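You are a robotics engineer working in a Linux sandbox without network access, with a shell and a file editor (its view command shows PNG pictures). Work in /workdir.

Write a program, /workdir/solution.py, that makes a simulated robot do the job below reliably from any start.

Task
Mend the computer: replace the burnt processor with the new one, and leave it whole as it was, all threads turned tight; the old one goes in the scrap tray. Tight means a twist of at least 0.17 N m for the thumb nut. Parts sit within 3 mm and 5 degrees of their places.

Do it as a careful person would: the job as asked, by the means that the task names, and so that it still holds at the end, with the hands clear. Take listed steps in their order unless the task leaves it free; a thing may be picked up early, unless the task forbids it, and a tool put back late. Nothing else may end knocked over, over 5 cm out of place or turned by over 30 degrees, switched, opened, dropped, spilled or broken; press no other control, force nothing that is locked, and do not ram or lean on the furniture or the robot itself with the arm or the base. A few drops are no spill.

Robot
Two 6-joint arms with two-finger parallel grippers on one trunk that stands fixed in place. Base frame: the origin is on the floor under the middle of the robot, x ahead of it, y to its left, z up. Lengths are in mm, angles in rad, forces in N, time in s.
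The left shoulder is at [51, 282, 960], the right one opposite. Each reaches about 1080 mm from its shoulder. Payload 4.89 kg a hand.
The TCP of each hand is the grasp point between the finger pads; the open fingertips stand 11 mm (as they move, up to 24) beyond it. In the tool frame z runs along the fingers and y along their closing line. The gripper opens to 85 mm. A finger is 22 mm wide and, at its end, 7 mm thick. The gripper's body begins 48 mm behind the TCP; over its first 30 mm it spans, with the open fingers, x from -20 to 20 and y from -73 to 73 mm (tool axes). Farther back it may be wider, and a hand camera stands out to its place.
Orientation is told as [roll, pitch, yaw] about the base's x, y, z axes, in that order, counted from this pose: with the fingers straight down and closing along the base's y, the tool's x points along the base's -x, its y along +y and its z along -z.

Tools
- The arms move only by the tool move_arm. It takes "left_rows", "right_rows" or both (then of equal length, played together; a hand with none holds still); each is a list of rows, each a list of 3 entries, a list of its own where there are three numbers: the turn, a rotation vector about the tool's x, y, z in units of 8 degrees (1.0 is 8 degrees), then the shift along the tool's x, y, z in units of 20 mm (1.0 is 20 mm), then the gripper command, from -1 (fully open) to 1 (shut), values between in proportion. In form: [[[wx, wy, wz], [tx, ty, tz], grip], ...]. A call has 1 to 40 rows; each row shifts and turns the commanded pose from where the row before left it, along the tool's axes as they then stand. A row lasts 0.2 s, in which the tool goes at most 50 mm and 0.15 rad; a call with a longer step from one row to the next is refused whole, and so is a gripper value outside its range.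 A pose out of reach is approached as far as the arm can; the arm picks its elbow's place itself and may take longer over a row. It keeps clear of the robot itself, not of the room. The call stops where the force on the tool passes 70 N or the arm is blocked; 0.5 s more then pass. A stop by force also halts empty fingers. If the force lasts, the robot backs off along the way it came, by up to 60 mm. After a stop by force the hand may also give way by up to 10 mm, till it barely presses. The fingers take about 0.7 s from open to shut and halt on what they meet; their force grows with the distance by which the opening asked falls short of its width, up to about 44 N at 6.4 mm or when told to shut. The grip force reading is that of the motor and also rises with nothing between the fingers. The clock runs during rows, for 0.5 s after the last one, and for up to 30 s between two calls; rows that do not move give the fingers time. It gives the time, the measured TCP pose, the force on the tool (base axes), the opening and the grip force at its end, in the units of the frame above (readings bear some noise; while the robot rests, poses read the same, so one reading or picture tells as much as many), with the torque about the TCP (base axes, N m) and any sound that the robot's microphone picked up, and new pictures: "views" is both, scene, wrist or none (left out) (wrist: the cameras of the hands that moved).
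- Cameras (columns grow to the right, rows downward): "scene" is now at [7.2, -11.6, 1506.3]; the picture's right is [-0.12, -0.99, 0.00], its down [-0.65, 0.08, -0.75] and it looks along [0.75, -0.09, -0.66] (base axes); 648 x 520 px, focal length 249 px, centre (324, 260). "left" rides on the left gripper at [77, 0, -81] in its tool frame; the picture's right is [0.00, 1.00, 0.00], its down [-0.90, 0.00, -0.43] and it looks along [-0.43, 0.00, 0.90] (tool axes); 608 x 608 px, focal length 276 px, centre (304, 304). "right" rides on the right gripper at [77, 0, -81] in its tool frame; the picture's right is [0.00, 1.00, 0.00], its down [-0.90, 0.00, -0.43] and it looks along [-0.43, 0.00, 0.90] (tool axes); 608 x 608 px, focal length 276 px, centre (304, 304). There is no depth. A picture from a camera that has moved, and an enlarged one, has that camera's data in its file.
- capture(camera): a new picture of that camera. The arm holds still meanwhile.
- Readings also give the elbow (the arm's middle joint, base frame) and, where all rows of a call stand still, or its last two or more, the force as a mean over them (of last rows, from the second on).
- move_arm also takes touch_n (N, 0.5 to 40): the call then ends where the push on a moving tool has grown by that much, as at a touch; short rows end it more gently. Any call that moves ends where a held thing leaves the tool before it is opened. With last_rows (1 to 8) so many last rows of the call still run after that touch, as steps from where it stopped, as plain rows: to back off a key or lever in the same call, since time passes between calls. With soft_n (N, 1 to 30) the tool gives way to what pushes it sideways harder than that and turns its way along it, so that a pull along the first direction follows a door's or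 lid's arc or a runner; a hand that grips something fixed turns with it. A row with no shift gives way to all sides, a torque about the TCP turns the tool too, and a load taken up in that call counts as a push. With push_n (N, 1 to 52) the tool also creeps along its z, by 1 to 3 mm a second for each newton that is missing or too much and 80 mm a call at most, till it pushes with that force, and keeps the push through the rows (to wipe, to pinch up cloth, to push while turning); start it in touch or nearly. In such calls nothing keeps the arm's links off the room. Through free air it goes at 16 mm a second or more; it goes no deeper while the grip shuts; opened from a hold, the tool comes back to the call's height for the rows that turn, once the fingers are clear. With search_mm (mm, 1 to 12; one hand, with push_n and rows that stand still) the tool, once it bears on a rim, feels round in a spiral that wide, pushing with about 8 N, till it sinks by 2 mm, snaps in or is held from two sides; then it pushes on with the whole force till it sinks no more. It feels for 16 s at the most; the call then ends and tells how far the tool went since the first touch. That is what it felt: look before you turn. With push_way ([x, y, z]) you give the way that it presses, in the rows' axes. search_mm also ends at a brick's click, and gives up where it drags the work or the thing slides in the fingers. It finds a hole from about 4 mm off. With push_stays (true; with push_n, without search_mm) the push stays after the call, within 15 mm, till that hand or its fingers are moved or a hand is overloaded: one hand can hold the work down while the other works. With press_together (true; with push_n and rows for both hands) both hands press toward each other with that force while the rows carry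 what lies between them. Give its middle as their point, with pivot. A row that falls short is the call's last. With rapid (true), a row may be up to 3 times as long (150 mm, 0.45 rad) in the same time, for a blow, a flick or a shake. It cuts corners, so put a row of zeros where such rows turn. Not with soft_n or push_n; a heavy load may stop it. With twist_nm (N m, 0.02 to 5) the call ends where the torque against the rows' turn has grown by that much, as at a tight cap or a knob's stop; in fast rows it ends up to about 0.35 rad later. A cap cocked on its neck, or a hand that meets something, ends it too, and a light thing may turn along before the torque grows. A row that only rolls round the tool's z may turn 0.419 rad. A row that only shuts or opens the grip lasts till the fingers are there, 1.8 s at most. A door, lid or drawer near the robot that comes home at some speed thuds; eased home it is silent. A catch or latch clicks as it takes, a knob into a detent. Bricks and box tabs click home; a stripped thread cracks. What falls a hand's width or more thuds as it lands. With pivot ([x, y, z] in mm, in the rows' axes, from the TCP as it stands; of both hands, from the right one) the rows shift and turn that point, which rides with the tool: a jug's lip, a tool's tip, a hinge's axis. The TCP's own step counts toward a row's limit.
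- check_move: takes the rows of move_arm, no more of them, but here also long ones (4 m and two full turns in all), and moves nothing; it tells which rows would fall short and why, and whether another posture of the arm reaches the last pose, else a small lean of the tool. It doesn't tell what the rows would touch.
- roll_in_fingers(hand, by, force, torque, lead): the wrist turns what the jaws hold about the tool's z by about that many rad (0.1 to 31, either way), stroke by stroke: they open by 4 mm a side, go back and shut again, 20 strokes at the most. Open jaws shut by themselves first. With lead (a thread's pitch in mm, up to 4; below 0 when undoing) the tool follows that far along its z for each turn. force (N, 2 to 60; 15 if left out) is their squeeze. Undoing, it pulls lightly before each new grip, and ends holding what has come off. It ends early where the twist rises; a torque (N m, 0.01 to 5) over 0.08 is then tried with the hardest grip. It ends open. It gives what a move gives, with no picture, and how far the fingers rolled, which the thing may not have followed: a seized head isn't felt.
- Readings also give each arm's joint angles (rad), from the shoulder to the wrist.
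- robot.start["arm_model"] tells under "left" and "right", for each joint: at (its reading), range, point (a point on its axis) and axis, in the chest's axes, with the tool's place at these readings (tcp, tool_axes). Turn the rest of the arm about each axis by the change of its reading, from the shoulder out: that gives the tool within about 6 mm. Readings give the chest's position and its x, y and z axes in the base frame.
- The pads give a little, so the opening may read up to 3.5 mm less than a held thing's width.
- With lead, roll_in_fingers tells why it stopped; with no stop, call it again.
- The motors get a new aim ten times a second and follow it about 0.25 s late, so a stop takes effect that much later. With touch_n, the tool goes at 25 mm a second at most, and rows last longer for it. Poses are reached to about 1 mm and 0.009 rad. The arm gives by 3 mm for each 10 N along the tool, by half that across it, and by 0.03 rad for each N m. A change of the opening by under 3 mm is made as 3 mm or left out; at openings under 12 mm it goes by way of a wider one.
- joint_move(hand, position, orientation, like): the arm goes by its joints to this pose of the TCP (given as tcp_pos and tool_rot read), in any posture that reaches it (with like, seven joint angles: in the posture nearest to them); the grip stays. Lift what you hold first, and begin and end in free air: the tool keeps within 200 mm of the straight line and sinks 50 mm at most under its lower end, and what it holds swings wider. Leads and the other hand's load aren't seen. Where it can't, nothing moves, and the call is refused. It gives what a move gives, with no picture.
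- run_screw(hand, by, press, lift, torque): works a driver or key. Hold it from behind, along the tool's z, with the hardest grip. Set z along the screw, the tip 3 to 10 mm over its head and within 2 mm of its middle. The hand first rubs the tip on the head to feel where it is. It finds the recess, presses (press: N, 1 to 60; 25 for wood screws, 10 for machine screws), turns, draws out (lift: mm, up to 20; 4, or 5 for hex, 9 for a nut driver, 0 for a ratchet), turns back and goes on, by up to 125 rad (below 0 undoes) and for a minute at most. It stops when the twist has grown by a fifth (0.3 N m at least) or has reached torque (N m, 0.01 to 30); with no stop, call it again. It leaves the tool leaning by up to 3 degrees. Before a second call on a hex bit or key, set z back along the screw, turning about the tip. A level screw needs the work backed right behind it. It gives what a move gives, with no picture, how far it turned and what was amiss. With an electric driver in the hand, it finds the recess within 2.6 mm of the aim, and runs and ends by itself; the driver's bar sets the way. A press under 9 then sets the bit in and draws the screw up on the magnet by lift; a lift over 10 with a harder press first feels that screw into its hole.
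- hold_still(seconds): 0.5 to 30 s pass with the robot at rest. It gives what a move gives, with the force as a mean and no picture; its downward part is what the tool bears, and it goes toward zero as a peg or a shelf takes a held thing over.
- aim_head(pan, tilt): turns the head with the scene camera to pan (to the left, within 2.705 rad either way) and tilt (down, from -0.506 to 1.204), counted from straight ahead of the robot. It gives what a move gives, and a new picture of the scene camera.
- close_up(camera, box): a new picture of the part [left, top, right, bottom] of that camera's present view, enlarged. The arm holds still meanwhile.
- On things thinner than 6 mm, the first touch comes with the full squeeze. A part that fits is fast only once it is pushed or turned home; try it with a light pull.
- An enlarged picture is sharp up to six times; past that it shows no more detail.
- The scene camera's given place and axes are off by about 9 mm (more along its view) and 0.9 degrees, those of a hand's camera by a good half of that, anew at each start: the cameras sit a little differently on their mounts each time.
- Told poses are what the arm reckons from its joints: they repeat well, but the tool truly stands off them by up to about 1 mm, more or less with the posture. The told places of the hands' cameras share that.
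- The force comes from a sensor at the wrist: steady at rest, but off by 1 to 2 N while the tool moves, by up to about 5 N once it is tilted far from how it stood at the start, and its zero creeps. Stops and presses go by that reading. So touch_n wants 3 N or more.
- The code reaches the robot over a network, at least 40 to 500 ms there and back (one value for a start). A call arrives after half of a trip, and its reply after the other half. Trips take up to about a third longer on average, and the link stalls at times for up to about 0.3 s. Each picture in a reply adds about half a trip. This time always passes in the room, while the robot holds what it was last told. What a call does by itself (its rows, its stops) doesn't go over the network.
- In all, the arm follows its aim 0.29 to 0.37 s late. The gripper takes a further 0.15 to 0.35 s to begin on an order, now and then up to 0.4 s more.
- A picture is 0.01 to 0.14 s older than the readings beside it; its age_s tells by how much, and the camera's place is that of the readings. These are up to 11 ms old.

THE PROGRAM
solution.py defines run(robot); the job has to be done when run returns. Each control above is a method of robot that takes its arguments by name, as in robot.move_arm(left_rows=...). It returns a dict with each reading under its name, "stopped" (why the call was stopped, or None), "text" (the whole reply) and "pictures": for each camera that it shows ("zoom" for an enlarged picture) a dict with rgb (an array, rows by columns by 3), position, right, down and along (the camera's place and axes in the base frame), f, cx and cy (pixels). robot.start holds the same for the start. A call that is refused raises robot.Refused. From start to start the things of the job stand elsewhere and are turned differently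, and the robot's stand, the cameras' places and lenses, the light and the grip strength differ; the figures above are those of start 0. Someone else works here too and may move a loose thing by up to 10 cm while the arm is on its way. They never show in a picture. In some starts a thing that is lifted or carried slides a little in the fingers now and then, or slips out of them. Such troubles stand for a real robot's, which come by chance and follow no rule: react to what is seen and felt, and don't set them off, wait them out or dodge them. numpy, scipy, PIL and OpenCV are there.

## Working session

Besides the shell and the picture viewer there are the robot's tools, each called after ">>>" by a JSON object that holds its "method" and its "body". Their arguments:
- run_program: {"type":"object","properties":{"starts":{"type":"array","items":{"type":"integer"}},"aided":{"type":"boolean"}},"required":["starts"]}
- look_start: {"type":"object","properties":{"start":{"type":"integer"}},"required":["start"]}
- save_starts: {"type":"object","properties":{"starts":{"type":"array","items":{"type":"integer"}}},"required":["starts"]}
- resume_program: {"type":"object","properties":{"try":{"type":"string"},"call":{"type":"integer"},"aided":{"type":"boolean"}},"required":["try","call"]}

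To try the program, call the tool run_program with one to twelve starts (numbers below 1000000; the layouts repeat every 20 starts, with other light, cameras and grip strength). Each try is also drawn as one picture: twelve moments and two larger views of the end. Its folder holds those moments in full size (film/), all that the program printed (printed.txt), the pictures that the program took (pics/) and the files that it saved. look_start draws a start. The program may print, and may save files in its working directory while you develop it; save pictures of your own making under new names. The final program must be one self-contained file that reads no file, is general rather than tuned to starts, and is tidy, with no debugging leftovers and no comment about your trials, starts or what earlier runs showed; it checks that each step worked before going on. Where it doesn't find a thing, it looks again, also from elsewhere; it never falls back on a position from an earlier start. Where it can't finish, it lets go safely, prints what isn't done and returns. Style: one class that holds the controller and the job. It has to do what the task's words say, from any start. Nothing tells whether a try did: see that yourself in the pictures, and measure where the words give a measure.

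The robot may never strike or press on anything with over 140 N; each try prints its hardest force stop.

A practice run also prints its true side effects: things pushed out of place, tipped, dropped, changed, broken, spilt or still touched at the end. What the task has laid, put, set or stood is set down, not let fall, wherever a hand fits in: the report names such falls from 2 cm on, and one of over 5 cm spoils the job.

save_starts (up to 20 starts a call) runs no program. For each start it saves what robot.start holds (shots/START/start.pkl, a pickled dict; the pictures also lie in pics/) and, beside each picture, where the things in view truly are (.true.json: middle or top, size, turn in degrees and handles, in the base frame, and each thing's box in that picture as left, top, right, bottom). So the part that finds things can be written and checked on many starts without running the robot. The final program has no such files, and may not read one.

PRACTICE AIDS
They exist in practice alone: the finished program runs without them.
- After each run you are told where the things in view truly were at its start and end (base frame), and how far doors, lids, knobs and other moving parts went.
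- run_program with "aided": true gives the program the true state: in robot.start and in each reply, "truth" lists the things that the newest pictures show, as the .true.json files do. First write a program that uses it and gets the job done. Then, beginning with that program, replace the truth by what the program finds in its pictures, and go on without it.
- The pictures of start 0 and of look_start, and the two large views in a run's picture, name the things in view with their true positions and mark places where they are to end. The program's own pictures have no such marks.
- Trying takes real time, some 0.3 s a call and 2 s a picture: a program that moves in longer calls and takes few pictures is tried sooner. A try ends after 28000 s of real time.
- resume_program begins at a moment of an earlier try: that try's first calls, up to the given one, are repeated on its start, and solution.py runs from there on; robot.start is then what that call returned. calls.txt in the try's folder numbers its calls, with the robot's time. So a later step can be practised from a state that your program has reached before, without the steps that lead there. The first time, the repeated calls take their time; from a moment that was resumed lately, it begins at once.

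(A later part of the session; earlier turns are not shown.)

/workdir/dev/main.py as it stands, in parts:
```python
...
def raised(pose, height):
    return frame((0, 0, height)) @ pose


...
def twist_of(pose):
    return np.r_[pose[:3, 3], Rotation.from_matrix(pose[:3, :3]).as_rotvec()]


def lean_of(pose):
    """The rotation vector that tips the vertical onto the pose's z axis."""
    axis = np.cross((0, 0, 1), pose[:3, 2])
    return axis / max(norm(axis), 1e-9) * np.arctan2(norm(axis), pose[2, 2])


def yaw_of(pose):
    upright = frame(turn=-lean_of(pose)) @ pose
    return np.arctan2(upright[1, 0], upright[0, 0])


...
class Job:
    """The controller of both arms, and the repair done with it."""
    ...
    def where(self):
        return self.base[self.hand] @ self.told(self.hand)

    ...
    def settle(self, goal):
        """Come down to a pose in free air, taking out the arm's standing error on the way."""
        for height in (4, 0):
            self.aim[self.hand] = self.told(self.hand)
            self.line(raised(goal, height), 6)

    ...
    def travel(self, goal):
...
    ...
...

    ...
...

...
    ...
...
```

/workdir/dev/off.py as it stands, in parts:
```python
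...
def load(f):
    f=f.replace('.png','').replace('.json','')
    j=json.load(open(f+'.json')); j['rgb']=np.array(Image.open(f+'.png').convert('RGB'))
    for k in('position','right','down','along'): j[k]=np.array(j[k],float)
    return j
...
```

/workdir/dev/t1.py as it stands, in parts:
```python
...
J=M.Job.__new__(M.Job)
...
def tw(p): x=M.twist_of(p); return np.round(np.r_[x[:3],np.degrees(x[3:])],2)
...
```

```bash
        """Rise, pass over what lies between and come down to the goal; gives whether it got there."""
        load = self.load
        path = self.between(self.aimed(), goal, 28)
        far = norm((goal - path[0])[:2, 3]) > 60
        own = np.array([pose[2, 3] for pose in path])
        heights = own + self.lift_needed(path, 45 if far else 0)
        heights = np.minimum(np.maximum.accumulate(heights), np.maximum.accumulate(heights[::-1])[::-1])
        index = np.arange(len(path))
        heights = (heights - 22 * abs(index[:, None] - index)).max(1)
        path = [raised(pose, lift) for pose, lift in zip(path, heights - own)]
        stop = heights[0] - own[0] > 1 and self.line(path[0], 20)
        stop = stop or self.follow(path[1:])
        if not stop and heights[-1] - own[-1] > 1:
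            stop = self.line(goal, 5, touch_n=6)
        self.aim[self.hand] = self.told(self.hand)
        return not stop and self.load is load

    def withdraw(self):
        self.travel(self.base[self.hand] @ flat((540, 430 * SIDES[self.hand], 1030)))

    def use(self, hand):
        if hand != self.hand:
            self.withdraw()
            self.hand = hand

'''
see='''    # ---------------------------------------------------------------- seeing

    @staticmethod
    def view_of(picture):
        axes = np.column_stack([picture[key] for key in ('right', 'down', 'along')])
        return SimpleNamespace(rgb=np.asarray(picture['rgb'], np.float32), f=picture['f'],
                               centre=np.array([picture['cx'], picture['cy']], float),
                               pose=frame(picture['position'], Rotation.from_matrix(axes).as_rotvec()))

    def capture(self):
        view = self.view_of(self.robot.capture(camera=self.hand)['pictures'][self.hand])
        view.pose = self.where() @ self.mount[self.hand]
        return view

    def close_up(self, kind, pose, margin):
        """An enlarged picture, by the hand in use, of the place where a part should be."""
        lens = self.view_of(self.robot.start['pictures'][self.hand])
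        lens.pose = self.where() @ self.mount[self.hand]
        corners = list(product(*((-h - margin, h + margin) for h in kind.size[:2]), kind.size[2:]))
        spots = self.pixels(lens, carried(pose, corners))
        width = min(lens.rgb.shape[:2])
        side = int(np.clip(np.ptp(spots, axis=0).max(), width / 6, width))
        left, top = np.clip((spots.min(0) + spots.max(0) - side) / 2, 0, width - side).astype(int).tolist()
        reply = self.robot.close_up(camera=self.hand, box=[left, top, left + side, top + side])
        view = self.view_of(reply['pictures']['zoom'])
        view.pose = lens.pose
        return view

'''
rest=s[b:].split("# ---------------------------------------------------------------- seeing\n\n")[1]
open('dev/main.py','w').write(s[:a]+consts+init+see+rest)
E
cat >> dev/main.py <<'E'

    def refine(self, views, kind, pose, levels):
        """Fit a pose freely; then lay it flat, and on one of the levels, where it nearly is so."""
        pose, support = self.fit(views, kind, pose, ALL_AXES)
        heights = carried(pose, self.underside(kind))[:, 2]
        if np.ptp(heights) < 2.0:
            pose, support = self.fit(views, kind, flat(pose[:3, 3], yaw_of(pose)), (0, 1, 2, 5), (1.0, 0.6))
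            for level in levels:
                if abs(pose[2, 3] - level) < (1.0 if len(views) > 1 else 2.0):
                    return self.fit(views, kind, raised(pose, level - pose[2, 3]), reaches=(1.0, 0.6))
        return pose, support

    def yellow_corner(self, view, pose, points):
        """After how many quarter turns of the pose these points are the most yellow, and how clearly."""
        tints = np.array([self.tint(view, pose @ flat(yaw=k * np.pi / 2), points) for k in range(4)])
        yellowness = (tints[:, :2].min(1) - tints[:, 2]) / tints.max(1)
        return int(yellowness.argmax()), np.diff(np.sort(yellowness))[-1]

    def has_colours(self, thing, view, pose):
        kind = thing.kind
        if kind is CHIP:
            red, green, _ = self.tint(view, pose, np.array(oblong(18.3, 18.3, 3, corner=8))[:, :3])
            return (green > red) == (thing is self.new)
        if kind is FAN:
            hub, frame_ = (self.tint(view, pose, np.array(ring(r, 12))[:, :3]) for r in (5, 24.3))
            return hub.sum() > 1.15 * frame_.sum()
        places = {'bar': oblong(4, 28, 6), 'cooler': ring(5.7, 38.2, at=(0, STUD)) + ring(5.7, 38.2, at=(0, -STUD)),
                  'tray': oblong(41, 48.5, 22, corner=12), 'nut': ring(8, 15)}
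        if kind.name not in places:
            return True
        red, green, blue = tint = self.tint(view, pose, np.array(places[kind.name])[:, :3])
        return {'bar': red > 1.1 * green, 'cooler': red > 1.05 * blue, 'tray': green > 1.08 * blue,
                'nut': np.ptp(tint) < 0.5 * tint.max()}[kind.name]

    def is_other(self, thing, pose):
        return any(other is not thing and other.kind is thing.kind and other.pose is not None
                   and norm((other.pose - pose)[:3, 3] * (1, 1, 0.3)) < 8 for other in self.things)

    def candidates(self, thing, view, guess, heights, span, cell):
        """Likely poses round a guess, at any turn and at these heights, as (score, pose) pairs."""
        kind = thing.kind
        count = max(1, int(kind.period * norm(kind.size[:2]) / (2.2 * cell))) | 1
        yaws = yaw_of(guess) + kind.period * (np.arange(count) - count // 2) / count
        variants = [flat((*guess[:2, 3], z), yaw) for z in heights for yaw in yaws]
        return [(score, pose) for score, pose in self.match(view, kind, variants, span, cell)[:4]
                if score > 0.3 and not self.is_other(thing, pose)]

    def recognise(self, thing, view, guess):
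        """The pose of the thing near the guess in a close view, or None."""
        kind = thing.kind
        levels = (0, getattr(kind, 'level', 0))
        anywhere = [0] if kind in (BOARD, SOCKET) else np.arange(-7, STUD_TOP + 10, 12)
        best, best_support = None, 0.55
        for heights in ([guess[2, 3]], anywhere):
            for _, pose in self.candidates(thing, view, guess, heights, 14, 1.2 if kind is BOARD else 0.7):
                pose = self.fit([view], kind, pose, (0, 1, 2, 5), (2.0, 1.2))[0]
                pose, support = self.refine([view], kind, pose, levels)
                if support > best_support and self.has_colours(thing, view, pose):
                    best, best_support = pose, support
                if best_support > 0.75:
                    return best
        return best

    def vantage(self, point, distance, yaw):
        """Bring a hand camera to look down on a point, its wrist turned about as asked."""
        options = []
        for hand in [self.hand] if self.load else SIDES:
            toward = carried(self.base[hand], (60, 420 * SIDES[hand], 0))[:2] - point[:2]
            axis = np.array([-toward[1], toward[0], 0]) / norm(toward)
            poses = [frame(point, lean * axis) @ flat(yaw=yaw + turn) @ flat((77 - 0.15 * distance, 0, distance - 81))
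                     for lean in (0, 0.2, 0.4, 0.6) for turn in np.arange(-3, 5) * np.pi / 4]
            for pose, lift in zip(poses, self.lift_needed(poses, 70)):
                pose = raised(pose, lift)
                reach, winding = self.posture(hand, pose)
                rolling = abs(winding - self.posture(hand, self.base[hand] @ self.aim[hand])[1])
                if reach > 5 and abs(winding) < WRIST_RANGE - 0.3:
                    options.append((60 * norm(lean_of(pose)) + 12 * abs(np.sin(yaw_of(pose) - yaw))
                                    + 3 * rolling + 8 * (hand != self.hand) - 0.3 * min(reach, 70), hand, pose))
        if not options:
            return False
        _, hand, pose = min(options, key=lambda option: option[0])
        self.use(hand)
        self.travel(pose)
        return True

    def inspect(self, thing, guess, turn=np.pi / 2):
        """Look closely at where the thing should be; notes its pose and gives whether it is there."""
        kind = thing.kind
        middle = carried(guess, (25, -10, 16) if kind is BOARD else (0, 0, kind.size[2]))
        if not self.vantage(middle, 260 if kind is BOARD else 190, yaw_of(guess) + turn):
            return False
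        view = self.close_up(kind, guess, 14)
        pose = self.recognise(thing, view, guess)
        if pose is None:
            return False
        if thing is self.new:
            quarters, clarity = self.yellow_corner(view, pose, [(-18.2, 18.2, 3), (-14, 14, 6), (-13, 13.5, 6)])
            if clarity < 0.06:
                return False
            pose = pose @ flat(yaw=quarters * np.pi / 2)
        if kind is CHIP and 4 < pose[2, 3] < 12 and not self.is_on_board(pose):
            self.stands.append(pose)
        earlier, thing.view = thing.view, view
        thing.pose = pose
        if earlier is not None:
            self.confirm(thing, earlier)
        return True

    def confirm(self, thing, view):
        """Join a second view to the thing's last one; gives whether both show it at the same place."""
        kind = thing.kind
        pose, support = self.refine([thing.view, view], kind, thing.pose, (0, getattr(kind, 'level', 0)))
        if support < 0.45:
            return False
        thing.pose = pose
        return True

    def scan(self, thing, view, reference):
        """Look over a wide picture for the thing, and closely at what may be it."""
        middle = self.on_plane(view, view.centre[None] - (0, 0.35 * view.f), 0)[0]
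        found = []
        for offset in product((-100, 0, 100), repeat=2):
            guess = flat(middle + (*offset, 0), yaw_of(reference))
            low = thing.kind in (BOARD, TRAY) or not self.is_on_board(guess, 60)
            for _, pose in self.candidates(thing, view, guess, (0,) if low else (0, 22, 45, 70), 54, 1.5)[:2]:
                pose, support = self.fit([view], thing.kind, pose, (0, 1, 2, 5), (2.5, 1.5))
                if support > 0.45 and -20 < pose[2, 3] < 100 and self.has_colours(thing, view, pose):
                    found.append((support, pose))
        tried = []
        for _, pose in sorted(found, key=lambda pair: -pair[0]):
            if len(tried) < 3 and all(norm((pose - other)[:2, 3]) > 10 for other in tried):
                tried.append(pose)
                if self.inspect(thing, pose):
                    return True
        return False

    def locate(self, thing):
        """Find the thing where it was last, or else anywhere on and round the mat."""
        last = np.eye(4) if thing.pose is None else thing.pose
        if thing.pose is None:
            if any(self.scan(thing, view, last) for view in self.overviews):
                return
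        elif self.inspect(thing, last):
            return
        else:
            print('The', thing.name, 'is not where it was; looking for it.')
        thing.view = None
        stations = sorted(product((-150, 0, 150), (-300, -150, 0, 150, 300)),
                          key=lambda station: norm(station - last[:2, 3]))
        for yaw in (0, np.pi / 2):
            for station in [last[:2, 3]] + stations:
                if self.vantage(np.r_[station, 0.0], 290, yaw) and self.scan(thing, self.capture(), last):
                    return
        raise RuntimeError('the %s is nowhere to be seen' % thing.name)

    def is_on_board(self, pose, margin=0):
        return (self.board.pose is not None
                and abs(carried(inv(self.board.pose), pose[:3, 3])[:2] - (25, -10)).max() < 95 + margin)

    # ---------------------------------------------------------------- calibrating

    def blue_patches(self, view):
        """The pixels of the blue patches in a view, the largest first."""
        blue = self.is_blue(cv2.GaussianBlur(view.rgb, (0, 0), 1)).astype(np.uint8)
        _, labels, stats, _ = cv2.connectedComponentsWithStats(blue)
        return [np.argwhere(labels == label)[:, ::-1] + 0.5
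                for label in 1 + np.argsort(-stats[1:, cv2.CC_STAT_AREA])[:8]]

    def as_mat(self, view, patch, tolerance):
        """The pose in the base frame of a patch that has the mat's shape, or None."""
        eye = view.pose[:3, 3]
        points = self.on_plane(view, patch, eye[2] - 750)
        middle, sides, angle = cv2.minAreaRect(points[:, :2].astype(np.float32))
        scales = 2 * MAT / np.maximum(np.sort(sides), 1)
        if abs(scales[0] / scales[1] - 1) > tolerance or not 0.7 < scales[1] < 1.4:
            return None
        yaw = wrapped(np.radians(angle) + np.pi / 2 * (sides[0] > sides[1]), np.pi)
        return flat(eye + (np.r_[middle, eye[2] - 750] - eye) * scales[1], yaw)

    def find_mat(self):
        for pan, tilt in ((0, 0.75), (0.3, 0.65), (-0.3, 0.65), (0, 0.95), (0, 0.5)):
            wide = self.view_of(self.robot.aim_head(pan=pan, tilt=tilt)['pictures']['scene'])
            for patch in self.blue_patches(wide):
                if self.as_mat(wide, patch, 0.25) is None:
                    continue
                box = np.r_[np.maximum(patch.min(0) - 10, 0), np.minimum(patch.max(0) + 10, wide.rgb.shape[1::-1])]
                close = self.view_of(self.robot.close_up(camera='scene', box=box.astype(int).tolist())['pictures']['zoom'])
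                for part in self.blue_patches(close)[:1]:
                    mat = self.as_mat(close, part, 0.1)
                    if mat is not None:
                        return mat
        raise RuntimeError('the work mat is nowhere to be seen')

    def fix_on_grid(self, view):
        """Set the view's pose by the lines printed on the mat; gives whether they were clear."""
        lines = np.array([(x, y, 1, 0) for x in range(-100, 101, GRID) for y in np.arange(-262.5, 263, 12.5) if y % GRID]
                         + [(x, y, 0, 1) for y in range(-250, 251, GRID) for x in np.arange(-137.5, 138, 12.5) if x % GRID])
        points, normals = (np.c_[pair, np.zeros(len(lines))] for pair in (lines[:, :2], lines[:, 2:]))
        start = view.pose

        def errors(change):
            view.pose = start @ frame(change[:3], change[3:] / 200)
            misses = ((self.on_plane(view, spots, 0) - points[seen]) * normals[seen]).sum(1)
            return misses * 200 / norm(points[seen] - start[:3, 3], axis=1)

        for reach in (18, 8, 3, 2):
            steps = np.arange(-reach - 3, reach + 3.01, 0.25)
            strips = self.pixels(view, points[:, None, None] + normals[:, None, None] * steps[:, None, None]
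                                 + normals[:, None, None, (1, 0, 2)] * np.arange(-5, 6)[:, None])
            colours = self.sample(view, strips)
            brightness = np.log(colours.mean(2)[..., :2].sum(-1) + 5)
            ridges = -gaussian_filter1d(brightness, 3, 1, order=2, mode='nearest')
            offsets, strength = self.peaks(ridges[:, 12:-12], steps[12:-12])
            seen = ((self.is_blue(colours).mean((1, 2)) > 0.97)
                    & ((strips > 0) & (strips < view.rgb.shape[1::-1])).all((1, 2, 3)))
            if seen.sum() < 40:
                return False
            seen &= strength > 0.5 * np.median(strength[seen])
            spots = self.pixels(view, (points + normals * offsets[:, None])[seen])
            change = np.zeros(6)
            for scale in (reach / 3, reach / 10):
                change = least_squares(errors, change, loss='cauchy', f_scale=scale).x
            misses = errors(change)
            start = view.pose
        return np.percentile(abs(misses), 70) < 0.2

    def calibrate(self, hand):
        """Learn from the mat's grid where this arm stands and how its camera sits on the hand."""
        self.use(hand)
        side, shots = SIDES[hand], []
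        nominal = self.mount[hand]

        def errors(change):
            self.base[hand] = frame(change[:3], change[3:6] / 200) @ rough
            self.mount[hand] = nominal @ frame(change[6:9], change[9:] / 200)
            misses = [twist_of(inv(camera) @ self.base[hand] @ told @ self.mount[hand]) for told, camera in shots]
            return np.r_[(np.array(misses) * (1, 1, 1, 200, 200, 200)).ravel(), change[:6] / 200, change[6:] / 40]

        self.travel(flat((-40, 150 * side, 190)))
        view = self.capture()
        for patch in self.blue_patches(view)[:1]:
            points = self.on_plane(view, patch, 0)[:, :2] * (-1, side)
            excess = (np.percentile(points, 99.9, axis=0) - MAT) * (-1, side)
            self.base[hand] = flat((*-excess, 0)) @ self.base[hand]
        rough = self.base[hand]
        stances = ((-40, 150, 185, 0, 0), (-40, 150, 175, 1.1, 0), (-40, 150, 170, 2.2, 0),
                   (-70, 160, 150, 0, -0.45), (-40, 150, 170, -1.1, 0), (-40, 150, 165, -2.2, 0),
                   (-90, 190, 135, -1.6 * side, 0), (-60, 190, 200, 0.5, -0.4), (-20, 190, 150, 1.7, 0))
        for x, y, z, yaw, pitch in stances:
            if len(shots) >= 6:
                break
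            self.travel(frame((x, y * side, z), (0, pitch, 0)) @ flat(yaw=yaw))
            view = self.capture()
            if self.fix_on_grid(view):
                shots.append((self.told(hand), view.pose))
                misses = errors(least_squares(errors, np.zeros(12), loss='soft_l1', f_scale=0.5).x)
                self.overviews.append(view)
        if len(shots) < 4 or np.percentile(abs(misses), 80) > 0.8:
            raise RuntimeError('the %s camera could not be calibrated on the mat' % hand)

    # ---------------------------------------------------------------- handling

    def grasps(self, thing):
        """Ways to hold the thing, as (cost, hand, the hand's pose in the thing's frame)."""
        kind, pose = thing.kind, thing.pose
        propped = (self.is_seated(thing, 4) or
                   any(norm((pose - stand)[:3, 3]) < 5 for stand in self.stands))
        tip = kind.tip if propped else max(kind.tip, 0.4)
        width = 2 * kind.size[0]
        if kind is NUT:
            yaws = np.arange(8) * np.pi / 4
        elif kind.size[0] == kind.size[1] and not self.is_seated(thing, 4):
            yaws = np.arange(4) * np.pi / 2
        else:
            yaws = (np.pi / 2, -np.pi / 2)
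        for yaw, tilt in product(yaws, (0, 0.15, -0.15, 0.3, -0.3, 0.45, -0.45)):
            grasp = (flat((0, 0, tip + 11 * abs(np.sin(tilt))), yaw) @ frame(turn=(0, tilt, 0))
                     @ flat((0, 0, self.fingertips(width))))
            room = self.room(carried(pose @ grasp, self.hand_points(width + 10)), thing)
            for hand in SIDES:
                spare = self.spare(hand, pose @ grasp)
                if spare > 0:
                    rolling = abs(self.posture(hand, pose @ grasp)[1]
                                  - self.posture(hand, self.base[hand] @ self.aim[hand])[1])
                    yield (150 * abs(tilt) + 2 * rolling + 8 * (hand != self.hand)
                           - 0.5 * min(spare, 30) - 4 * min(room, 6), hand, grasp)

    def best_goal(self, hand, hold, goals):
        """Of (cost, pose) goals for a thing held so, the best that the hand reaches, or None."""
        options = []
        for cost, goal in goals:
            spare = self.spare(hand, goal @ inv(hold))
            if spare > 0:
                winding = self.posture(hand, goal @ inv(hold))[1]
                options.append((cost + 2 * abs(winding) - 0.5 * min(spare, 30), goal))
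        return min(options, key=lambda option: option[0], default=None)

    def plan(self, thing, goals, square=False):
        """The hand and grasp that serve best to bring the thing to one of the goals, or None.

        A square grasp is upright and closes across the thing's width, as the computer needs it.
        """
        options = []
        for cost, hand, grasp in sorted(self.grasps(thing), key=lambda option: option[0])[:16]:
            if square and (grasp[2, 2] < 0.999 or (thing.kind is not NUT and abs(grasp[0, 1]) < 0.9)):
                continue
            goal = self.best_goal(hand, inv(grasp), goals)
            if goal is not None:
                options.append((cost + goal[0], hand, grasp))
        return min(options, key=lambda option: option[0], default=[None])[1:] or None

    def free_places(self, thing):
        """Goals on the mat with room round them, near the computer and in reach of both arms."""
        kind, yaw = thing.kind, yaw_of(self.seat)
        margin = SimpleNamespace(size=kind.size + (14, 14 * (kind is CHIP), 0))
        poses = [flat((x, y, 0), yaw) for x in range(-130, 131, 15) for y in range(-245, 246, 15)]
        points = np.array([carried(pose, self.underside(margin)) for pose in poses])
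        level, over = self.distances(points, thing)
        rooms = np.minimum((level + 0.35 * np.minimum(over, 0)).min((0, 2)),
                           (MAT - abs(points[..., :2])).min((1, 2)) + 12)
        costs = 0.12 * norm(points.mean(1) - self.seat[:3, 3], axis=1) - 3 * np.minimum(rooms, 16)
        goals = []
        for side in (-1, 1):
            order = [k for k in np.argsort(costs) if rooms[k] > 0 and poses[k][1, 3] * side > 0]
            for k in order[:12:2]:
                shared = min(self.spare(hand, raised(poses[k], 30)) for hand in SIDES)
                goals += [(costs[k] + 5 * (shared < 10) + 20 * abs(turn), poses[k] @ flat(yaw=turn))
                          for turn in (0, np.pi / 2, -np.pi / 2, np.pi)
                          if turn in (0, np.pi) or kind.size[0] == kind.size[1]]
        return goals

    def tray_places(self):
        """Goals in the tray; the farther off it stands, the more the hand has to lean."""
        return [(100 * abs(lean) + 10 * abs(np.cos(yaw)),
                 self.tray.pose @ flat((0, 0, TRAY_FLOOR + 20 * abs(np.sin(lean))), yaw) @ frame(turn=(lean, 0, 0)))
                for yaw in np.arange(4) * np.pi / 2 for lean in np.linspace(-0.6, 0.6, 13)]

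    def seat_places(self, thing):
        yaws = np.arange(8) * np.pi / 4 if thing.kind is NUT else [0]
        return [(0, self.seat @ thing.home @ flat(yaw=yaw)) for yaw in yaws]

    def is_seated(self, thing, tolerance=1.0):
        """Whether the thing was last seen in its place in the computer; tolerance is for its height."""
        if thing.home is None:
            return False
        pose = inv(self.seat @ thing.home) @ thing.pose
        return (norm(pose[:2, 3]) < 2.0 and (thing.kind is NUT or abs(yaw_of(pose)) < 0.05)
                and abs(carried(pose, self.underside(thing.kind))[:, 2]).max() < tolerance)

    def is_on_stud(self, thing):
        return thing.kind is NUT and self.is_seated(thing, NUT.entry - 2)

    def grip(self, thing, hand, grasp, winding=None):
        """Close the fingers on the thing after a last look at it; gives whether they have it."""
        kind = thing.kind
        width = 2 * kind.size[0]

        def grasping():
            pose = thing.pose @ grasp
            return pose if winding is None else self.wound(hand, pose, winding)

        self.use(hand)
        self.opening[hand] = width + 11
        hover = kind.size[2] - kind.tip + 10
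        if not self.travel(raised(grasping(), hover + 4)):
            return False
        self.settle(raised(grasping(), hover))
        if not self.confirm(thing, self.close_up(kind, thing.pose, 6)):
            return False
        self.line(raised(grasping(), hover - 3))
        if self.lower(grasping()) > 2.0:
            return False
        self.fingers(0)
        if not width - 4 < self.gap() < width + 2:
            self.fingers(width + 11)
            return False
        self.hold = inv(self.where()) @ thing.pose
        self.hold[1, 3] = 0
        self.load, thing.view = thing, None
        return True

    def let_go(self):
        self.load.pose = self.where() @ self.hold
        self.load = None

    def release(self):
        width = 2 * self.load.kind.size[0]
        self.let_go()
        self.fingers(width + 10)

    def pick(self, thing, hand, grasp):
        """Take the thing up, off its thread or out of its guides; gives whether it is held."""
        threaded = self.is_on_stud(thing)
        if not self.grip(thing, hand, grasp, -WRIST_RANGE if threaded else None):
            return False
        stop = threaded and not self.unscrew()
        if not stop:
            guided = self.is_on_board(thing.pose)
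            height = max(thing.kind.level + thing.kind.entry - thing.pose[2, 3], 0) * guided + 6
            stop = self.line(raised(self.aimed(), height), 4, touch_n=18)
        if stop and self.load:
            self.release()
        return self.load is not None

    def check_hold(self):
        """See how the load sits in the fingers now; gives whether it could be made out."""
        kind, hand = self.load.kind, self.where()
        before = hand @ self.hold
        view = self.close_up(kind, before, 10)
        pad = flat((0, 0, 6 - self.fingertips(self.gap())))
        slid = [hand @ pad @ frame((0, 0, drop), (0, pitch, 0)) @ inv(pad) @ self.hold
                for drop in np.arange(-12, 3, 2.0) for pitch in np.arange(-0.6, 0.61, 0.06)]
        starts = [before] + [pose for _, pose in self.match(view, kind, slid, 12, 0.6)[:3]]
        fits = [self.fit([view], kind, pose, ALL_AXES) for pose in starts]
        pose, support = max(fits, key=lambda pair: pair[1])
        if fits[0][1] > support - 0.08:
            pose, support = fits[0]
        change = inv(before) @ pose
        if abs(carried(change, self.underside(kind))[:, 2]).max() < 1.6:
            pose, support = self.fit([view], kind, before @ flat((*change[:2, 3], 0), yaw_of(change)))
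        if support > 0.5:
            self.hold = inv(hand) @ pose
        return support > 0.5

    def hover(self, goal, height):
        """Bring the load over a goal and see how it is held; gives whether it is still there."""
        if not self.travel(raised(goal, height + 4) @ inv(self.hold)):
            return False
        self.settle(raised(goal, height) @ inv(self.hold))
        return self.load is not None and self.check_hold()

    def touch_down(self, goal):
        """Lower the load till it bears; gives how far over the goal that is."""
        pose = goal @ inv(self.hold)
        self.line(raised(pose, self.aimed()[2, 3] - pose[2, 3] - 2.5))
        return self.lower(raised(pose, -4), 7.0 if self.load is self.cooler else 4.5) - 4

    def put_aside(self):
        """Set the load down on a free place of the mat."""
        thing = self.load
        goals = self.free_places(thing)
        for _ in range(3):
            choice = self.best_goal(self.hand, self.hold, goals)
            if choice is None:
                break
            goal = choice[1]
            self.hover(goal, 14)
            if self.load is None:
                return False
            left = self.touch_down(goal)
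            if self.load is None:
                return False
            if left < 5:
                self.release()
                return True
            goals = [option for option in goals if norm((option[1] - goal)[:2, 3]) > 40]
        raise RuntimeError('there is no free place for the %s' % thing.name)

    def insert(self):
        """Lower the load into its place in the computer; gives whether it got there."""
        thing = self.load
        kind = thing.kind
        goal = self.seat @ thing.home
        if kind is NUT:
            goal = self.wound(self.hand, goal @ inv(self.hold), WRIST_RANGE) @ self.hold
        depth = 7.5 if kind is NUT else 3.0 if kind is CHIP else 1.6
        for shift in ((0, 0), (0, 0), (1, 0), (0, 1), (-1, 0), (0, -1)):
            if not self.hover(goal, kind.entry + 7):
                return False
            hand = inv(goal) @ goal @ inv(self.hold)
            narrow = kind in (NUT, CHIP)
            if norm(lean_of(hand)) > (0.08 if narrow else 0.3) or (narrow and abs(self.hold[0, 3]) > 1.5):
                return False
            left = self.touch_down(flat((*shift, 0)) @ goal)
            if self.load is None:
                return False
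            if -2.5 < left < depth:
                return True
            self.line(raised(self.aimed(), kind.entry + 7 - left), 4, touch_n=18)
            if self.load is None:
                return False
        return False

    # ---------------------------------------------------------------- threads

    def comes_free(self):
        """Pull lightly at the nut in the fingers; gives whether it follows."""
        start = self.aimed()
        stop = self.line(raised(start, 5), 1.3, touch_n=6)
        if stop:
            self.line(start)
        return not stop

    def regrip(self, winding, rise):
        nut, hold = self.load, self.hold
        self.release()
        self.line(raised(self.aimed(), rise))
        self.wind(winding)
        self.fingers(0)
        nut.pose = raised(nut.pose, 0)
        self.load, self.hold = nut, flat((0, 0, hold[2, 3]))
        if self.gap() < 2 * NUT.size[0] - 4:
            self.let_go()

    def unscrew(self):
        """Turn the nut in the fingers off its stud, stroke by stroke; gives whether it came off."""
        for _ in range(12):
            self.wind(WRIST_RANGE)
            if self.load is None:
                break
            if (self.where() @ self.hold)[2, 3] > NUT.level + 3.5 and self.comes_free():
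                return True
            if self.load:
                self.regrip(-WRIST_RANGE, PITCH * WRIST_RANGE / np.pi)
            if self.load is None:
                break
        return False

    def run_down(self):
        """Turn the nut in the fingers down its stud till it bears, and let go of it."""
        engaged = False
        for _ in range(12):
            if not engaged:
                self.line(raised(self.aimed(), -1.2))
            if self.wind(-WRIST_RANGE, twist_nm=0.1) or self.load is None:
                break
            if not engaged and self.comes_free():
                self.wind(WRIST_RANGE)
                self.lower(raised(self.aimed(), -8))
            elif self.load:
                self.regrip(WRIST_RANGE, -PITCH * WRIST_RANGE / np.pi * engaged)
                engaged = True
            if self.load is None:
                break
        if self.load:
            self.release()

    def twist_tight(self):
        """Turn the nut in the fingers on in small steps; gives the highest twist that it bore."""
        nut = self.load
        self.release()
        self.state = self.robot.hold_still(seconds=0.5)
        zero = self.state[self.hand + '_wrist_torque'][2]
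        self.fingers(0)
        highest = 0.0
        for _ in range(70):
            self.roll(-0.06)
            twist = self.state[self.hand + '_wrist_torque'][2] - zero
            highest = max(highest, twist)
            if twist >= TWIST or twist < highest - 0.09:
                break
        self.fingers(2 * nut.kind.size[0] + 10)
        return highest

    # ---------------------------------------------------------------- the job

    def survey(self):
        for hand in SIDES:
            self.hand = hand
            self.withdraw()
        self.base = dict.fromkeys(SIDES, inv(self.find_mat()))
        for hand in ('right', 'left'):
            self.calibrate(hand)
        self.locate(self.board)
        self.seat = self.board.pose
        for thing, y in zip(self.things[2:], (0, 0, 0, 0, 0, STUD, -STUD)):
            thing.home = flat((0, y, thing.kind.level))
            if thing is not self.new:
                thing.pose = self.seat @ thing.home
        self.locate(self.new)
        self.locate(self.tray)

    def measure_seat(self):
        """Take the socket's place from two close views; gives whether it was made out."""
        socket = SimpleNamespace(name='socket', kind=SOCKET, pose=None, view=None)
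        if not (self.inspect(socket, self.seat) and self.inspect(socket, socket.pose, 0)):
            return False
        quarters, clarity = self.yellow_corner(socket.view, socket.pose, [(-31, 32, 16), (-30, 33, 16), (-32, 31, 16)])
        if quarters != 0 or clarity < 0.04:
            return False
        self.seat = flat((*socket.pose[:2, 3], 0), yaw_of(socket.pose))
        return True

    def follow_board(self):
        """Look whether the mainboard still lies where it did, and take the seat along if not."""
        before = self.board.pose
        self.locate(self.board)
        motion = self.board.pose @ inv(before)
        if norm((motion @ self.seat - self.seat)[:2, 3]) > 1.0 or abs(yaw_of(motion)) > 0.015:
            for thing in self.things[2:]:
                if thing.pose is not None and self.is_seated(thing, 60):
                    thing.pose = motion @ thing.pose
            self.seat = motion @ self.seat
        else:
            self.board.pose = before

    def shift_aside(self, thing):
        plan = self.plan(thing, self.free_places(thing))
        if plan is None:
            raise RuntimeError('the %s is out of reach' % thing.name)
        return self.pick(thing, *plan) and self.put_aside()

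    def take_off(self, thing):
        for attempt in range(TRIES):
            if attempt % 3 == 2:
                self.follow_board()
            self.locate(thing)
            if not self.is_on_board(thing.pose, thing.kind.size[1]) or self.shift_aside(thing):
                return
        raise RuntimeError('the %s could not be taken off' % thing.name)

    def scrap(self):
        chip = self.burnt
        for _ in range(TRIES):
            self.locate(chip)
            if not self.is_on_board(chip.pose):
                self.locate(self.tray)
            place = carried(inv(self.tray.pose), chip.pose[:3, 3])
            if (abs(place[:2]) < TRAY.size[:2] - 15).all() and place[2] < TRAY_FLOOR + 6:
                return
            plan = self.plan(chip, self.tray_places())
            if plan is None:
                self.shift_aside(chip)
            elif self.pick(chip, *plan):
                self.into_tray()
        raise RuntimeError('the burnt processor could not be put in the tray')

    def into_tray(self):
        for _ in range(3):
            self.locate(self.tray)
            choice = self.load and self.best_goal(self.hand, self.hold, self.tray_places())
            if not choice:
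                break
            self.hover(choice[1], TRAY.size[2] + 8)
            if self.load and self.confirm(self.tray, self.close_up(TRAY, self.tray.pose, 6)):
                if self.touch_down(choice[1]) < 10 and self.load:
                    self.release()
                    return
        if self.load:
            self.put_aside()

    def fit_in(self, thing):
        resumed = False
        for attempt in range(TRIES + 1):
            if attempt % 3 == 2:
                self.follow_board()
            self.locate(thing)
            if self.is_seated(thing):
                return
            plan = self.plan(thing, self.seat_places(thing), square=True)
            if plan and self.is_on_stud(thing) and not resumed:
                resumed = self.grip(thing, *plan, WRIST_RANGE)
                if resumed:
                    self.run_down()
            elif plan is None or norm(lean_of(thing.pose)) > 0.1:
                self.shift_aside(thing)
            elif self.pick(thing, *plan):
                if self.insert():
                    self.run_down() if thing.kind is NUT else self.release()
                    thing.view = self.close_up(thing.kind, thing.pose, 6)
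                elif self.load:
                    self.put_aside()
        raise RuntimeError('the %s could not be put in its place' % thing.name)

    def tighten(self, nut):
        for _ in range(TRIES // 2):
            if not self.is_seated(nut):
                self.fit_in(nut)
            plan = self.plan(nut, self.seat_places(nut), square=True)
            if plan and nut.view and self.grip(nut, *plan, 2.2) and self.twist_tight() > 1.25 * TIGHT:
                return
            self.locate(nut)
        raise RuntimeError('the %s could not be turned tight' % nut.name)

    def fit_processor(self):
        if not self.measure_seat():
            self.follow_board()
            if not self.measure_seat():
                raise RuntimeError('the socket and its yellow mark could not be made out')
        self.fit_in(self.new)

    def clear(self):
        """Set down what is still held, and take the hand away."""
        try:
            if self.load:
                self.put_aside()
        except (RuntimeError, self.robot.Refused):
            if self.load:
                self.lower(raised(self.aimed(), -(self.where() @ self.hold)[2, 3] - 12))
            if self.load:
                self.release()
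        self.withdraw()

    def run(self):
        stack = [self.cooler, self.fan, self.bar] + self.nuts
        steps = ([('find the computer, the new processor and the tray', self.survey, ())]
                 + [('take off the ' + thing.name, self.take_off, (thing,)) for thing in stack[::-1]]
                 + [('scrap the burnt processor', self.scrap, ()),
                    ('fit the new processor', self.fit_processor, ())]
                 + [('put back the ' + thing.name, self.fit_in, (thing,)) for thing in stack]
                 + [('tighten the ' + nut.name, self.tighten, (nut,)) for nut in self.nuts])
        try:
            while steps:
                _, action, arguments = steps[0]
                action(*arguments)
                print('Done:', steps.pop(0)[0])
        except (RuntimeError, self.robot.Refused) as trouble:
            print('Stopped, as %s.' % trouble)
            print('Not done:', '; '.join(step[0] for step in steps))
        self.clear()


def run(robot):
    Job(robot).run()
E
python3 -c "import sys; sys.path.insert(0,'dev'); import main"; wc -l dev/main.py
```

```text
1204 dev/main.py
```

```bash
cd /workdir; python3 - <<'E'
s=open('dev/main.py').read()
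s=s.replace("        nut.pose = raised(nut.pose, 0)\n","")
s=s.replace('''        if not self.travel(raised(goal, height + 4) @ inv(self.hold)):
            return False
        self.settle(raised(goal, height) @ inv(self.hold))
        return self.load is not None and self.check_hold()
''','''        for _ in range(3):
            before = self.hold
            if not self.travel(raised(goal, height + 4) @ inv(before)):
                return False
            self.settle(raised(goal, height) @ inv(before))
            if self.load is None or not self.check_hold():
                return False
            if abs(twist_of(inv(before) @ self.hold) * (1, 1, 1, 40, 40, 40)).max() < 2:
                break
        return True
''')
s=s.replace("hand = inv(goal) @ goal @ inv(self.hold)\n","hand = inv(self.hold)\n")
open('dev/main.py','w').write(s)
E
cat > dev/hook.py <<'E'


# ---- development wrapper
import builtins, json as _json, time as _time, traceback as _tb
_log = open('log.txt', 'w'); _views = open('views.jsonl', 'w'); _S = SimpleNamespace(n=0, depth=0, truth=[], org=None, t=0, w0=_time.time())
def print(*a):
    builtins.print(' ' * _S.depth + '##', *a, file=_log, flush=True)
    if not str(a[0]).startswith('Done'): builtins.print(*a)
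def _w(*a): builtins.print(' ' * _S.depth + ' '.join(map(str, a)), file=_log, flush=True)
def _f(x):
    if isinstance(x, np.ndarray) and x.shape == (4, 4):
        l = np.degrees(lean_of(x)); return '[%.1f %.1f %.1f y%.1f l%.1f,%.1f]' % (*x[:3, 3], np.degrees(yaw_of(x)), l[0], l[1])
    if isinstance(x, SimpleNamespace): return getattr(x, 'name', 'v%s' % getattr(x, 'n', ''))
    if isinstance(x, (float, np.floating)): return '%.2f' % x
    if isinstance(x, (tuple, list)): return '(' + ','.join(map(_f, x)) + ')' if len(x) < 5 else '(..%d)' % len(x)
    if isinstance(x, np.ndarray): return str(np.round(x, 1).tolist())
    return str(x)
_TN = {'mainboard': 'mainboard', 'scrap tray': 'scrap tray', 'new processor': 'new proc', 'burnt processor': 'burnt', 'cooler': 'copper', 'fan': 'fan', 'clamp bar': 'bar', 'first nut': 'nut', 'second nut': 'nut'}
def _tr(thing, pose=None):
    pose = thing.pose if pose is None else pose
    c = [t for t in _S.truth if _TN.get(thing.name, '??') in t['name'] and 'centre' in t]
    if not c or _S.org is None or pose is None: return ''
    t = min(c, key=lambda t: norm(np.array(t['centre']) - _S.org - pose[:3, 3]))
    return 'TRUE[%.1f %.1f %.0f..%.0f y%.0f t%s]' % (*(np.array(t['centre']) - _S.org)[:2], *(np.array(t['foot_top_z']) - 749), t['yaw'] + 90, t['tilt'])
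class _Proxy:
    def __init__(s, r):
        s._r = r; s.start = r.start; s.Refused = r.Refused
        for t in r.start.get('truth', []):
            if 'work board' in t['name']: _S.org = np.array([t['centre'][0] + 0.4, t['centre'][1], 749])
    def __getattr__(s, name):
        def call(**k):
            _S.n += 1
            r = getattr(s._r, name)(**k)
            if r.get('pictures'): _S.truth = r.get('truth') or []
            _S.t = r.get('t', _S.t)
            if name == 'move_arm':
                h = 'left' if 'left_rows' in k else 'right'
                _w('.%d t%.0f %s n%d %s p%s r%s F%s Tz%s o%s %s' % (_S.n, _S.t, h[0], len(k[h + '_rows']), {a: b for a, b in k.items() if 'rows' not in a} or '', r[h + '_tcp_pos'], r[h + '_tool_rot'], r[h + '_ft_force'], r[h + '_wrist_torque'][2], r[h + '_opening'], (r['stopped'] or '')[11:90]))
                for x in r['text'].split('\n'):
                    if not x.startswith(('left_', 'right_', 't:', 'chest', 'head pan', 'stopped', 'stops so', 'truth')) and 'joints allow' not in x: _w('!! ' + x[:200])
            return r
        return call
def _wrap(name):
    f = getattr(Job, name)
    def g(self, *a, **k):
        quiet = name in ('refine', 'has_colours', 'plan', 'yellow_corner', 'fix_on_grid', 'capture', 'close_up', 'check_hold', 'confirm', 'find_mat', 'lower')
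        if not quiet: _w('>', name, *map(_f, a))
        _S.depth += 1
        try: r = f(self, *a, **k)
        finally: _S.depth -= 1
        extra = ''
        if name in ('capture', 'close_up'):
            r.n = _S.n
            _views.write(_json.dumps(dict(n=_S.n, what=name, hand=self.hand, kind=a[0].name if a else None, guess=a[1].tolist() if a else None, pose=r.pose.tolist(), f=r.f, centre=r.centre.tolist(), where=self.where().tolist(), load=self.load and self.load.name, truth=_S.truth, org=None if _S.org is None else _S.org.tolist(), caller=_tb.extract_stack()[-2].name)) + '\n'); _views.flush()
        if name in ('inspect', 'confirm'): extra = _f(a[0].pose) + _tr(a[0])
        if name == 'check_hold' and self.load: extra = 'hold ' + _f(self.hold) + ' at ' + _f(self.where() @ self.hold) + _tr(self.load, self.where() @ self.hold)
        if name == 'grip' and r: extra = 'hold ' + _f(self.hold)
        if name == 'calibrate': extra = 'base ' + _f(self.base[a[0]]) + ' mount ' + _f(self.mount[a[0]][:3, 3])
        if name == 'fix_on_grid': extra = _f(twist_of(inv(self.where() @ self.mount[self.hand]) @ a[0].pose) * (1, 1, 1, 200, 200, 200))
        if name == 'refine': extra = _f([v for v in a[0]])
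        if name == 'lower': extra = 'at ' + _f(self.where()) + ' goal ' + _f(a[0])
        if name == 'measure_seat': extra = _f(self.seat)
        if name == 'has_colours' and r: return r
        _w('<', name, _f(r), extra)
        return r
    setattr(Job, name, g)
for _n in 'find_mat calibrate fix_on_grid capture close_up refine has_colours yellow_corner inspect confirm scan locate plan grip pick check_hold hover touch_down lower put_aside insert unscrew run_down twist_tight measure_seat follow_board into_tray'.split():
    if hasattr(Job, _n): _wrap(_n)
def run(robot):
    try: Job(_Proxy(robot)).run()
    except Exception:
        _w(_tb.format_exc()); builtins.print(_tb.format_exc()[-600:])
    _w('END t', _S.t, 'wall', _time.time() - _S.w0)
E
cat > dev/mk.sh <<'E'
cat /workdir/dev/main.py /workdir/dev/hook.py > /workdir/solution.py; cd /tmp && python3 -m py_compile /workdir/solution.py && echo built
E
sh dev/mk.sh
cat > dev/t3.py <<'E'
exec(open('/workdir/dev/t1.py').read().split("if __name__")[0])
np.set_printoptions(suppress=True)
for s in range(20):
    st=pickle.load(open(f'shots/{s}/start.pkl','rb')); v=J.view_of(st['pictures']['scene'])
    T=[t for t in json.load(open(glob.glob(f'shots/{s}/pics/*scene.true.json')[0])) if 'work board' in t['name']] if 0 else None
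    out=[J.as_mat(v,p,0.25) for p in J.blue_patches(v)]
    print(s,[tw(o)[[0,1,2,5]].tolist() for o in out if o is not None],st['left_tcp_pos'],st['right_tcp_pos'])
for s in (0,10,15,28):
    v=J.view_of(load(f'runs/007_start{s}/scene_z')); print(s,[tw(o) for o in [J.as_mat(v,p,.1) for p in J.blue_patches(v)[:1]] if o is not None],[t['centre'] for t in load(f'runs/007_start{s}/scene_z')['truth'] if 'work b' in t['name']])
E
python3 dev/t3.py
```

```text
built
0 [[823.41, -144.29, 755.25, 0.97]] [683.9, 244.1, 1017.5] [547.4, -314.1, 1113.9]
1 [[809.29, -35.83, 743.04, -1.02], [1415.05, 657.78, 769.72, -75.65]] [598.2, 209.3, 1009.9] [581.9, -252.4, 1058.7]
2 [[828.29, -17.19, 747.12, 0.3]] [516.1, 218.3, 1112.3] [660.7, -276.9, 1081.9]
3 [[799.76, -34.94, 754.5, -0.56]] [633.9, 240.5, 1096.1] [571.2, -325.4, 1087.6]
4 [[863.96, 22.78, 746.41, -0.04]] [527.9, 188.2, 1028.4] [526.1, -192.9, 1019.9]
5 [[821.77, 87.51, 746.41, -0.23]] [679.8, 427.5, 1089.2] [662.3, -208.6, 1058.2]
6 [[830.22, -24.34, 749.31, -0.98]] [534.0, 170.3, 1087.7] [707.1, -384.3, 1043.9]
7 [[813.56, 27.66, 746.06, 1.09]] [614.6, 305.2, 1096.1] [643.7, -296.1, 1111.6]
8 [[841.52, -13.16, 742.24, 0.34]] [658.3, 194.7, 1041.0] [603.6, -319.8, 1073.8]
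9 [[810.98, -61.01, 750.98, 0.72], [2938.29, -1358.6, 844.97, 66.53]] [622.8, 211.2, 1092.0] [596.4, -293.3, 1088.1]
10 [[897.99, 19.75, 747.2, -1.72], [1576.85, -940.13, 665.39, 56.68]] [610.1, 236.9, 1094.5] [585.3, -269.8, 1023.4]
11 [[864.92, 45.57, 726.54, 0.43]] [585.4, 326.3, 1047.9] [609.4, -194.7, 1068.1]
12 [[812.51, -69.49, 735.65, 0.48], [1361.15, 720.64, 730.19, -59.22]] [529.0, 183.8, 1053.6] [643.2, -405.2, 1011.0]
13 [[803.64, -44.94, 720.75, -1.17]] [502.5, 248.4, 1111.3] [604.9, -214.9, 1055.1]
14 [[795.96, 44.51, 718.74, 0.76], [1308.88, 779.47, 758.19, -51.95], [1410.13, -612.49, 883.96, 68.42], [2179.11, 947.8, 675.68, -18.03], [2803.65, -826.34, 703.52, 72.46]] [556.6, 210.9, 1040.2] [587.9, -184.3, 1083.9]
15 [[828.55, -136.44, 732.0, -0.59]] [534.1, 167.4, 1083.9] [695.9, -338.5, 1049.9]
16 [[813.13, -119.31, 720.85, 0.1]] [536.7, 161.8, 1057.5] [502.8, -247.4, 1056.1]
17 [[830.64, -19.78, 721.73, 0.2], [1341.89, -840.05, 793.41, 51.24]] [680.7, 307.8, 1065.8] [512.7, -227.7, 1075.8]
18 [[838.4, -37.51, 762.09, 1.7]] [524.9, 196.0, 1101.5] [602.1, -270.7, 1059.1]
19 [[841.85, -14.83, 755.65, -0.22]] [660.8, 311.5, 1055.7] [676.3, -309.4, 1067.9]
0 [array([ 823.12, -141.7 ,  760.25,    0.  ,    0.  ,    0.99])] [[815.0, -120.0, 748.0]]
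10 [array([888.8 ,  19.11, 748.68,   0.  ,   0.  ,  -1.46])] []
15 [array([ 819.7 , -133.81,  740.81,    0.  ,    0.  ,   -0.37])] [[815.0, -120.0, 748.0]]
28 [array([811.44,  -3.92, 740.76,   0.  ,   0.  ,  -0.3 ])] []
```

>>> {"method": "run_program", "body": {"starts": [0,1,4,5], "aided": true}}

```text
start 0: the program ran to its end; ended at 790 s after 477 calls; force stops 0; side effects: none; picture: runs/011_start0/film.png
truly, at the start (base frame, mm): new processor middle [905.0, 50.0, 760.0], turned -90.0 degrees; copper cooler middle [755.0, -120.0, 798.0], turned -90.0 degrees; cooler fan middle [755.0, -120.0, 811.0], turned -90.0 degrees; clamp bar middle [755.0, -120.0, 821.0], turned -90.0 degrees; thumb nut middle [755.0, -78.0, 831.0], turned -90.0 degrees; thumb nut middle [755.0, -162.0, 831.0], turned -90.0 degrees; retro scrap top [915.0, -310.0, 753.0], turned -90.0 degrees
truly, at the end (base frame, mm): new processor middle [653.0, -382.0, 752.0], turned 76.0 degrees; copper cooler middle [745.0, 100.0, 768.0], turned -90.0 degrees; cooler fan middle [759.0, -275.0, 755.0], turned -90.0 degrees; clamp bar middle [819.0, 41.0, 752.0], turned -90.0 degrees; thumb nut middle [701.0, 10.0, 756.0], turned 179.0 degrees; thumb nut middle [759.0, 10.0, 756.0], turned -178.0 degrees; burnt processor middle [914.0, -310.0, 756.0], turned 0.0 degrees; retro scrap top [915.0, -310.0, 753.0], turned -90.0 degrees
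The new processor has slipped out of the fingers.
The new processor is not where it was; looking for it.
The new processor is not where it was; looking for it.
Stopped, as the new processor could not be put in its place.
Not done: fit the new processor; put back the cooler; put back the fan; put back the clamp bar; put back the first nut; put back the second nut; tighten the first nut; tighten the second nut

start 1: the program ran to its end; ended at 660 s after 371 calls; force stops 0; side effects: none; picture: runs/011_start1/film.png
truly, at the start (base frame, mm): new processor middle [905.0, 150.0, 760.0], turned -90.0 degrees; copper cooler middle [755.0, -20.0, 798.0], turned -90.0 degrees; cooler fan middle [755.0, -20.0, 811.0], turned -90.0 degrees; clamp bar middle [755.0, -20.0, 821.0], turned -90.0 degrees; thumb nut middle [755.0, 22.0, 831.0], turned -90.0 degrees; thumb nut middle [755.0, -62.0, 831.0], turned -90.0 degrees; retro scrap top [915.0, -210.0, 753.0], turned -90.0 degrees; computer mainboard middle [780.0, -30.0, 791.0], turned -90.0 degrees; computer work board middle [815.0, -20.0, 748.0], turned -90.0 degrees
truly, at the end (base frame, mm): new processor middle [905.0, 150.0, 760.0], turned -90.0 degrees; copper cooler middle [854.0, 140.0, 768.0], turned -90.0 degrees; cooler fan middle [746.0, 170.0, 755.0], turned -90.0 degrees; clamp bar middle [759.0, -205.0, 752.0], turned -90.0 degrees; thumb nut middle [701.0, 110.0, 756.0], turned 179.0 degrees; thumb nut middle [761.0, 110.0, 756.0], turned 179.0 degrees; burnt processor middle [913.0, -210.0, 756.0], turned 180.0 degrees; retro scrap top [915.0, -210.0, 753.0], turned -90.0 degrees
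The new processor is not where it was; looking for it.
Stopped, as the new processor could not be put in its place.
Not done: fit the new processor; put back the cooler; put back the fan; put back the clamp bar; put back the first nut; put back the second nut; tighten the first nut; tighten the second nut

start 4: the program ran to its end; ended at 638 s after 388 calls; force stops 0; side effects: none; picture: runs/011_start4/film.png
truly, at the start (base frame, mm): new processor middle [955.0, 200.0, 760.0], turned -90.0 degrees; copper cooler middle [805.0, 30.0, 798.0], turned -90.0 degrees; cooler fan middle [805.0, 30.0, 811.0], turned -90.0 degrees; clamp bar middle [805.0, 30.0, 821.0], turned -90.0 degrees; thumb nut middle [805.0, 72.0, 831.0], turned -90.0 degrees; thumb nut middle [805.0, -12.0, 831.0], turned -90.0 degrees; retro scrap top [965.0, -160.0, 753.0], turned -90.0 degrees; computer mainboard middle [830.0, 20.0, 791.0], turned -90.0 degrees
truly, at the end (base frame, mm): new processor middle [916.0, 238.0, 752.0], turned -91.0 degrees; copper cooler middle [750.0, 190.0, 768.0], turned -90.0 degrees; cooler fan middle [885.0, 175.0, 755.0], turned -90.0 degrees; clamp bar middle [810.0, 190.0, 752.0], turned -90.0 degrees; thumb nut middle [751.0, -110.0, 756.0], turned -147.0 degrees; thumb nut middle [811.0, -110.0, 756.0], turned 175.0 degrees; burnt processor middle [963.0, -160.0, 756.0], turned -180.0 degrees; retro scrap top [965.0, -160.0, 753.0], turned -90.0 degrees
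The new processor is not where it was; looking for it.
Stopped, as the new processor could not be put in its place.
Not done: fit the new processor; put back the cooler; put back the fan; put back the clamp bar; put back the first nut; put back the second nut; tighten the first nut; tighten the second nut

start 5: the program ran to its end; ended at 1081 s after 687 calls; force stops 0; side effects: none; picture: runs/011_start5/film.png
truly, at the start (base frame, mm): new processor middle [905.0, 250.0, 760.0], turned -90.0 degrees; copper cooler middle [755.0, 80.0, 798.0], turned -90.0 degrees; cooler fan middle [755.0, 80.0, 811.0], turned -90.0 degrees; clamp bar middle [755.0, 80.0, 821.0], turned -90.0 degrees; thumb nut middle [755.0, 122.0, 831.0], turned -90.0 degrees; thumb nut middle [755.0, 38.0, 831.0], turned -90.0 degrees; retro scrap top [915.0, -110.0, 753.0], turned -90.0 degrees; scrap tray middle [915.0, -110.0, 760.0], turned -90.0 degrees; computer mainboard middle [780.0, 70.0, 791.0], turned -90.0 degrees
truly, at the end (base frame, mm): new processor middle [754.0, 81.0, 776.0], turned -90.0 degrees; copper cooler middle [754.0, 81.0, 798.0], turned -90.0 degrees; cooler fan middle [754.0, 81.0, 811.0], turned -90.0 degrees; clamp bar middle [754.0, 81.0, 821.0], turned -90.0 degrees; thumb nut middle [754.0, 123.0, 831.0], turned -138.0 degrees; thumb nut middle [754.0, 39.0, 831.0], turned -166.0 degrees; burnt processor middle [913.0, -110.0, 756.0], turned -180.0 degrees; retro scrap top [915.0, -110.0, 753.0], turned -90.0 degrees
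```

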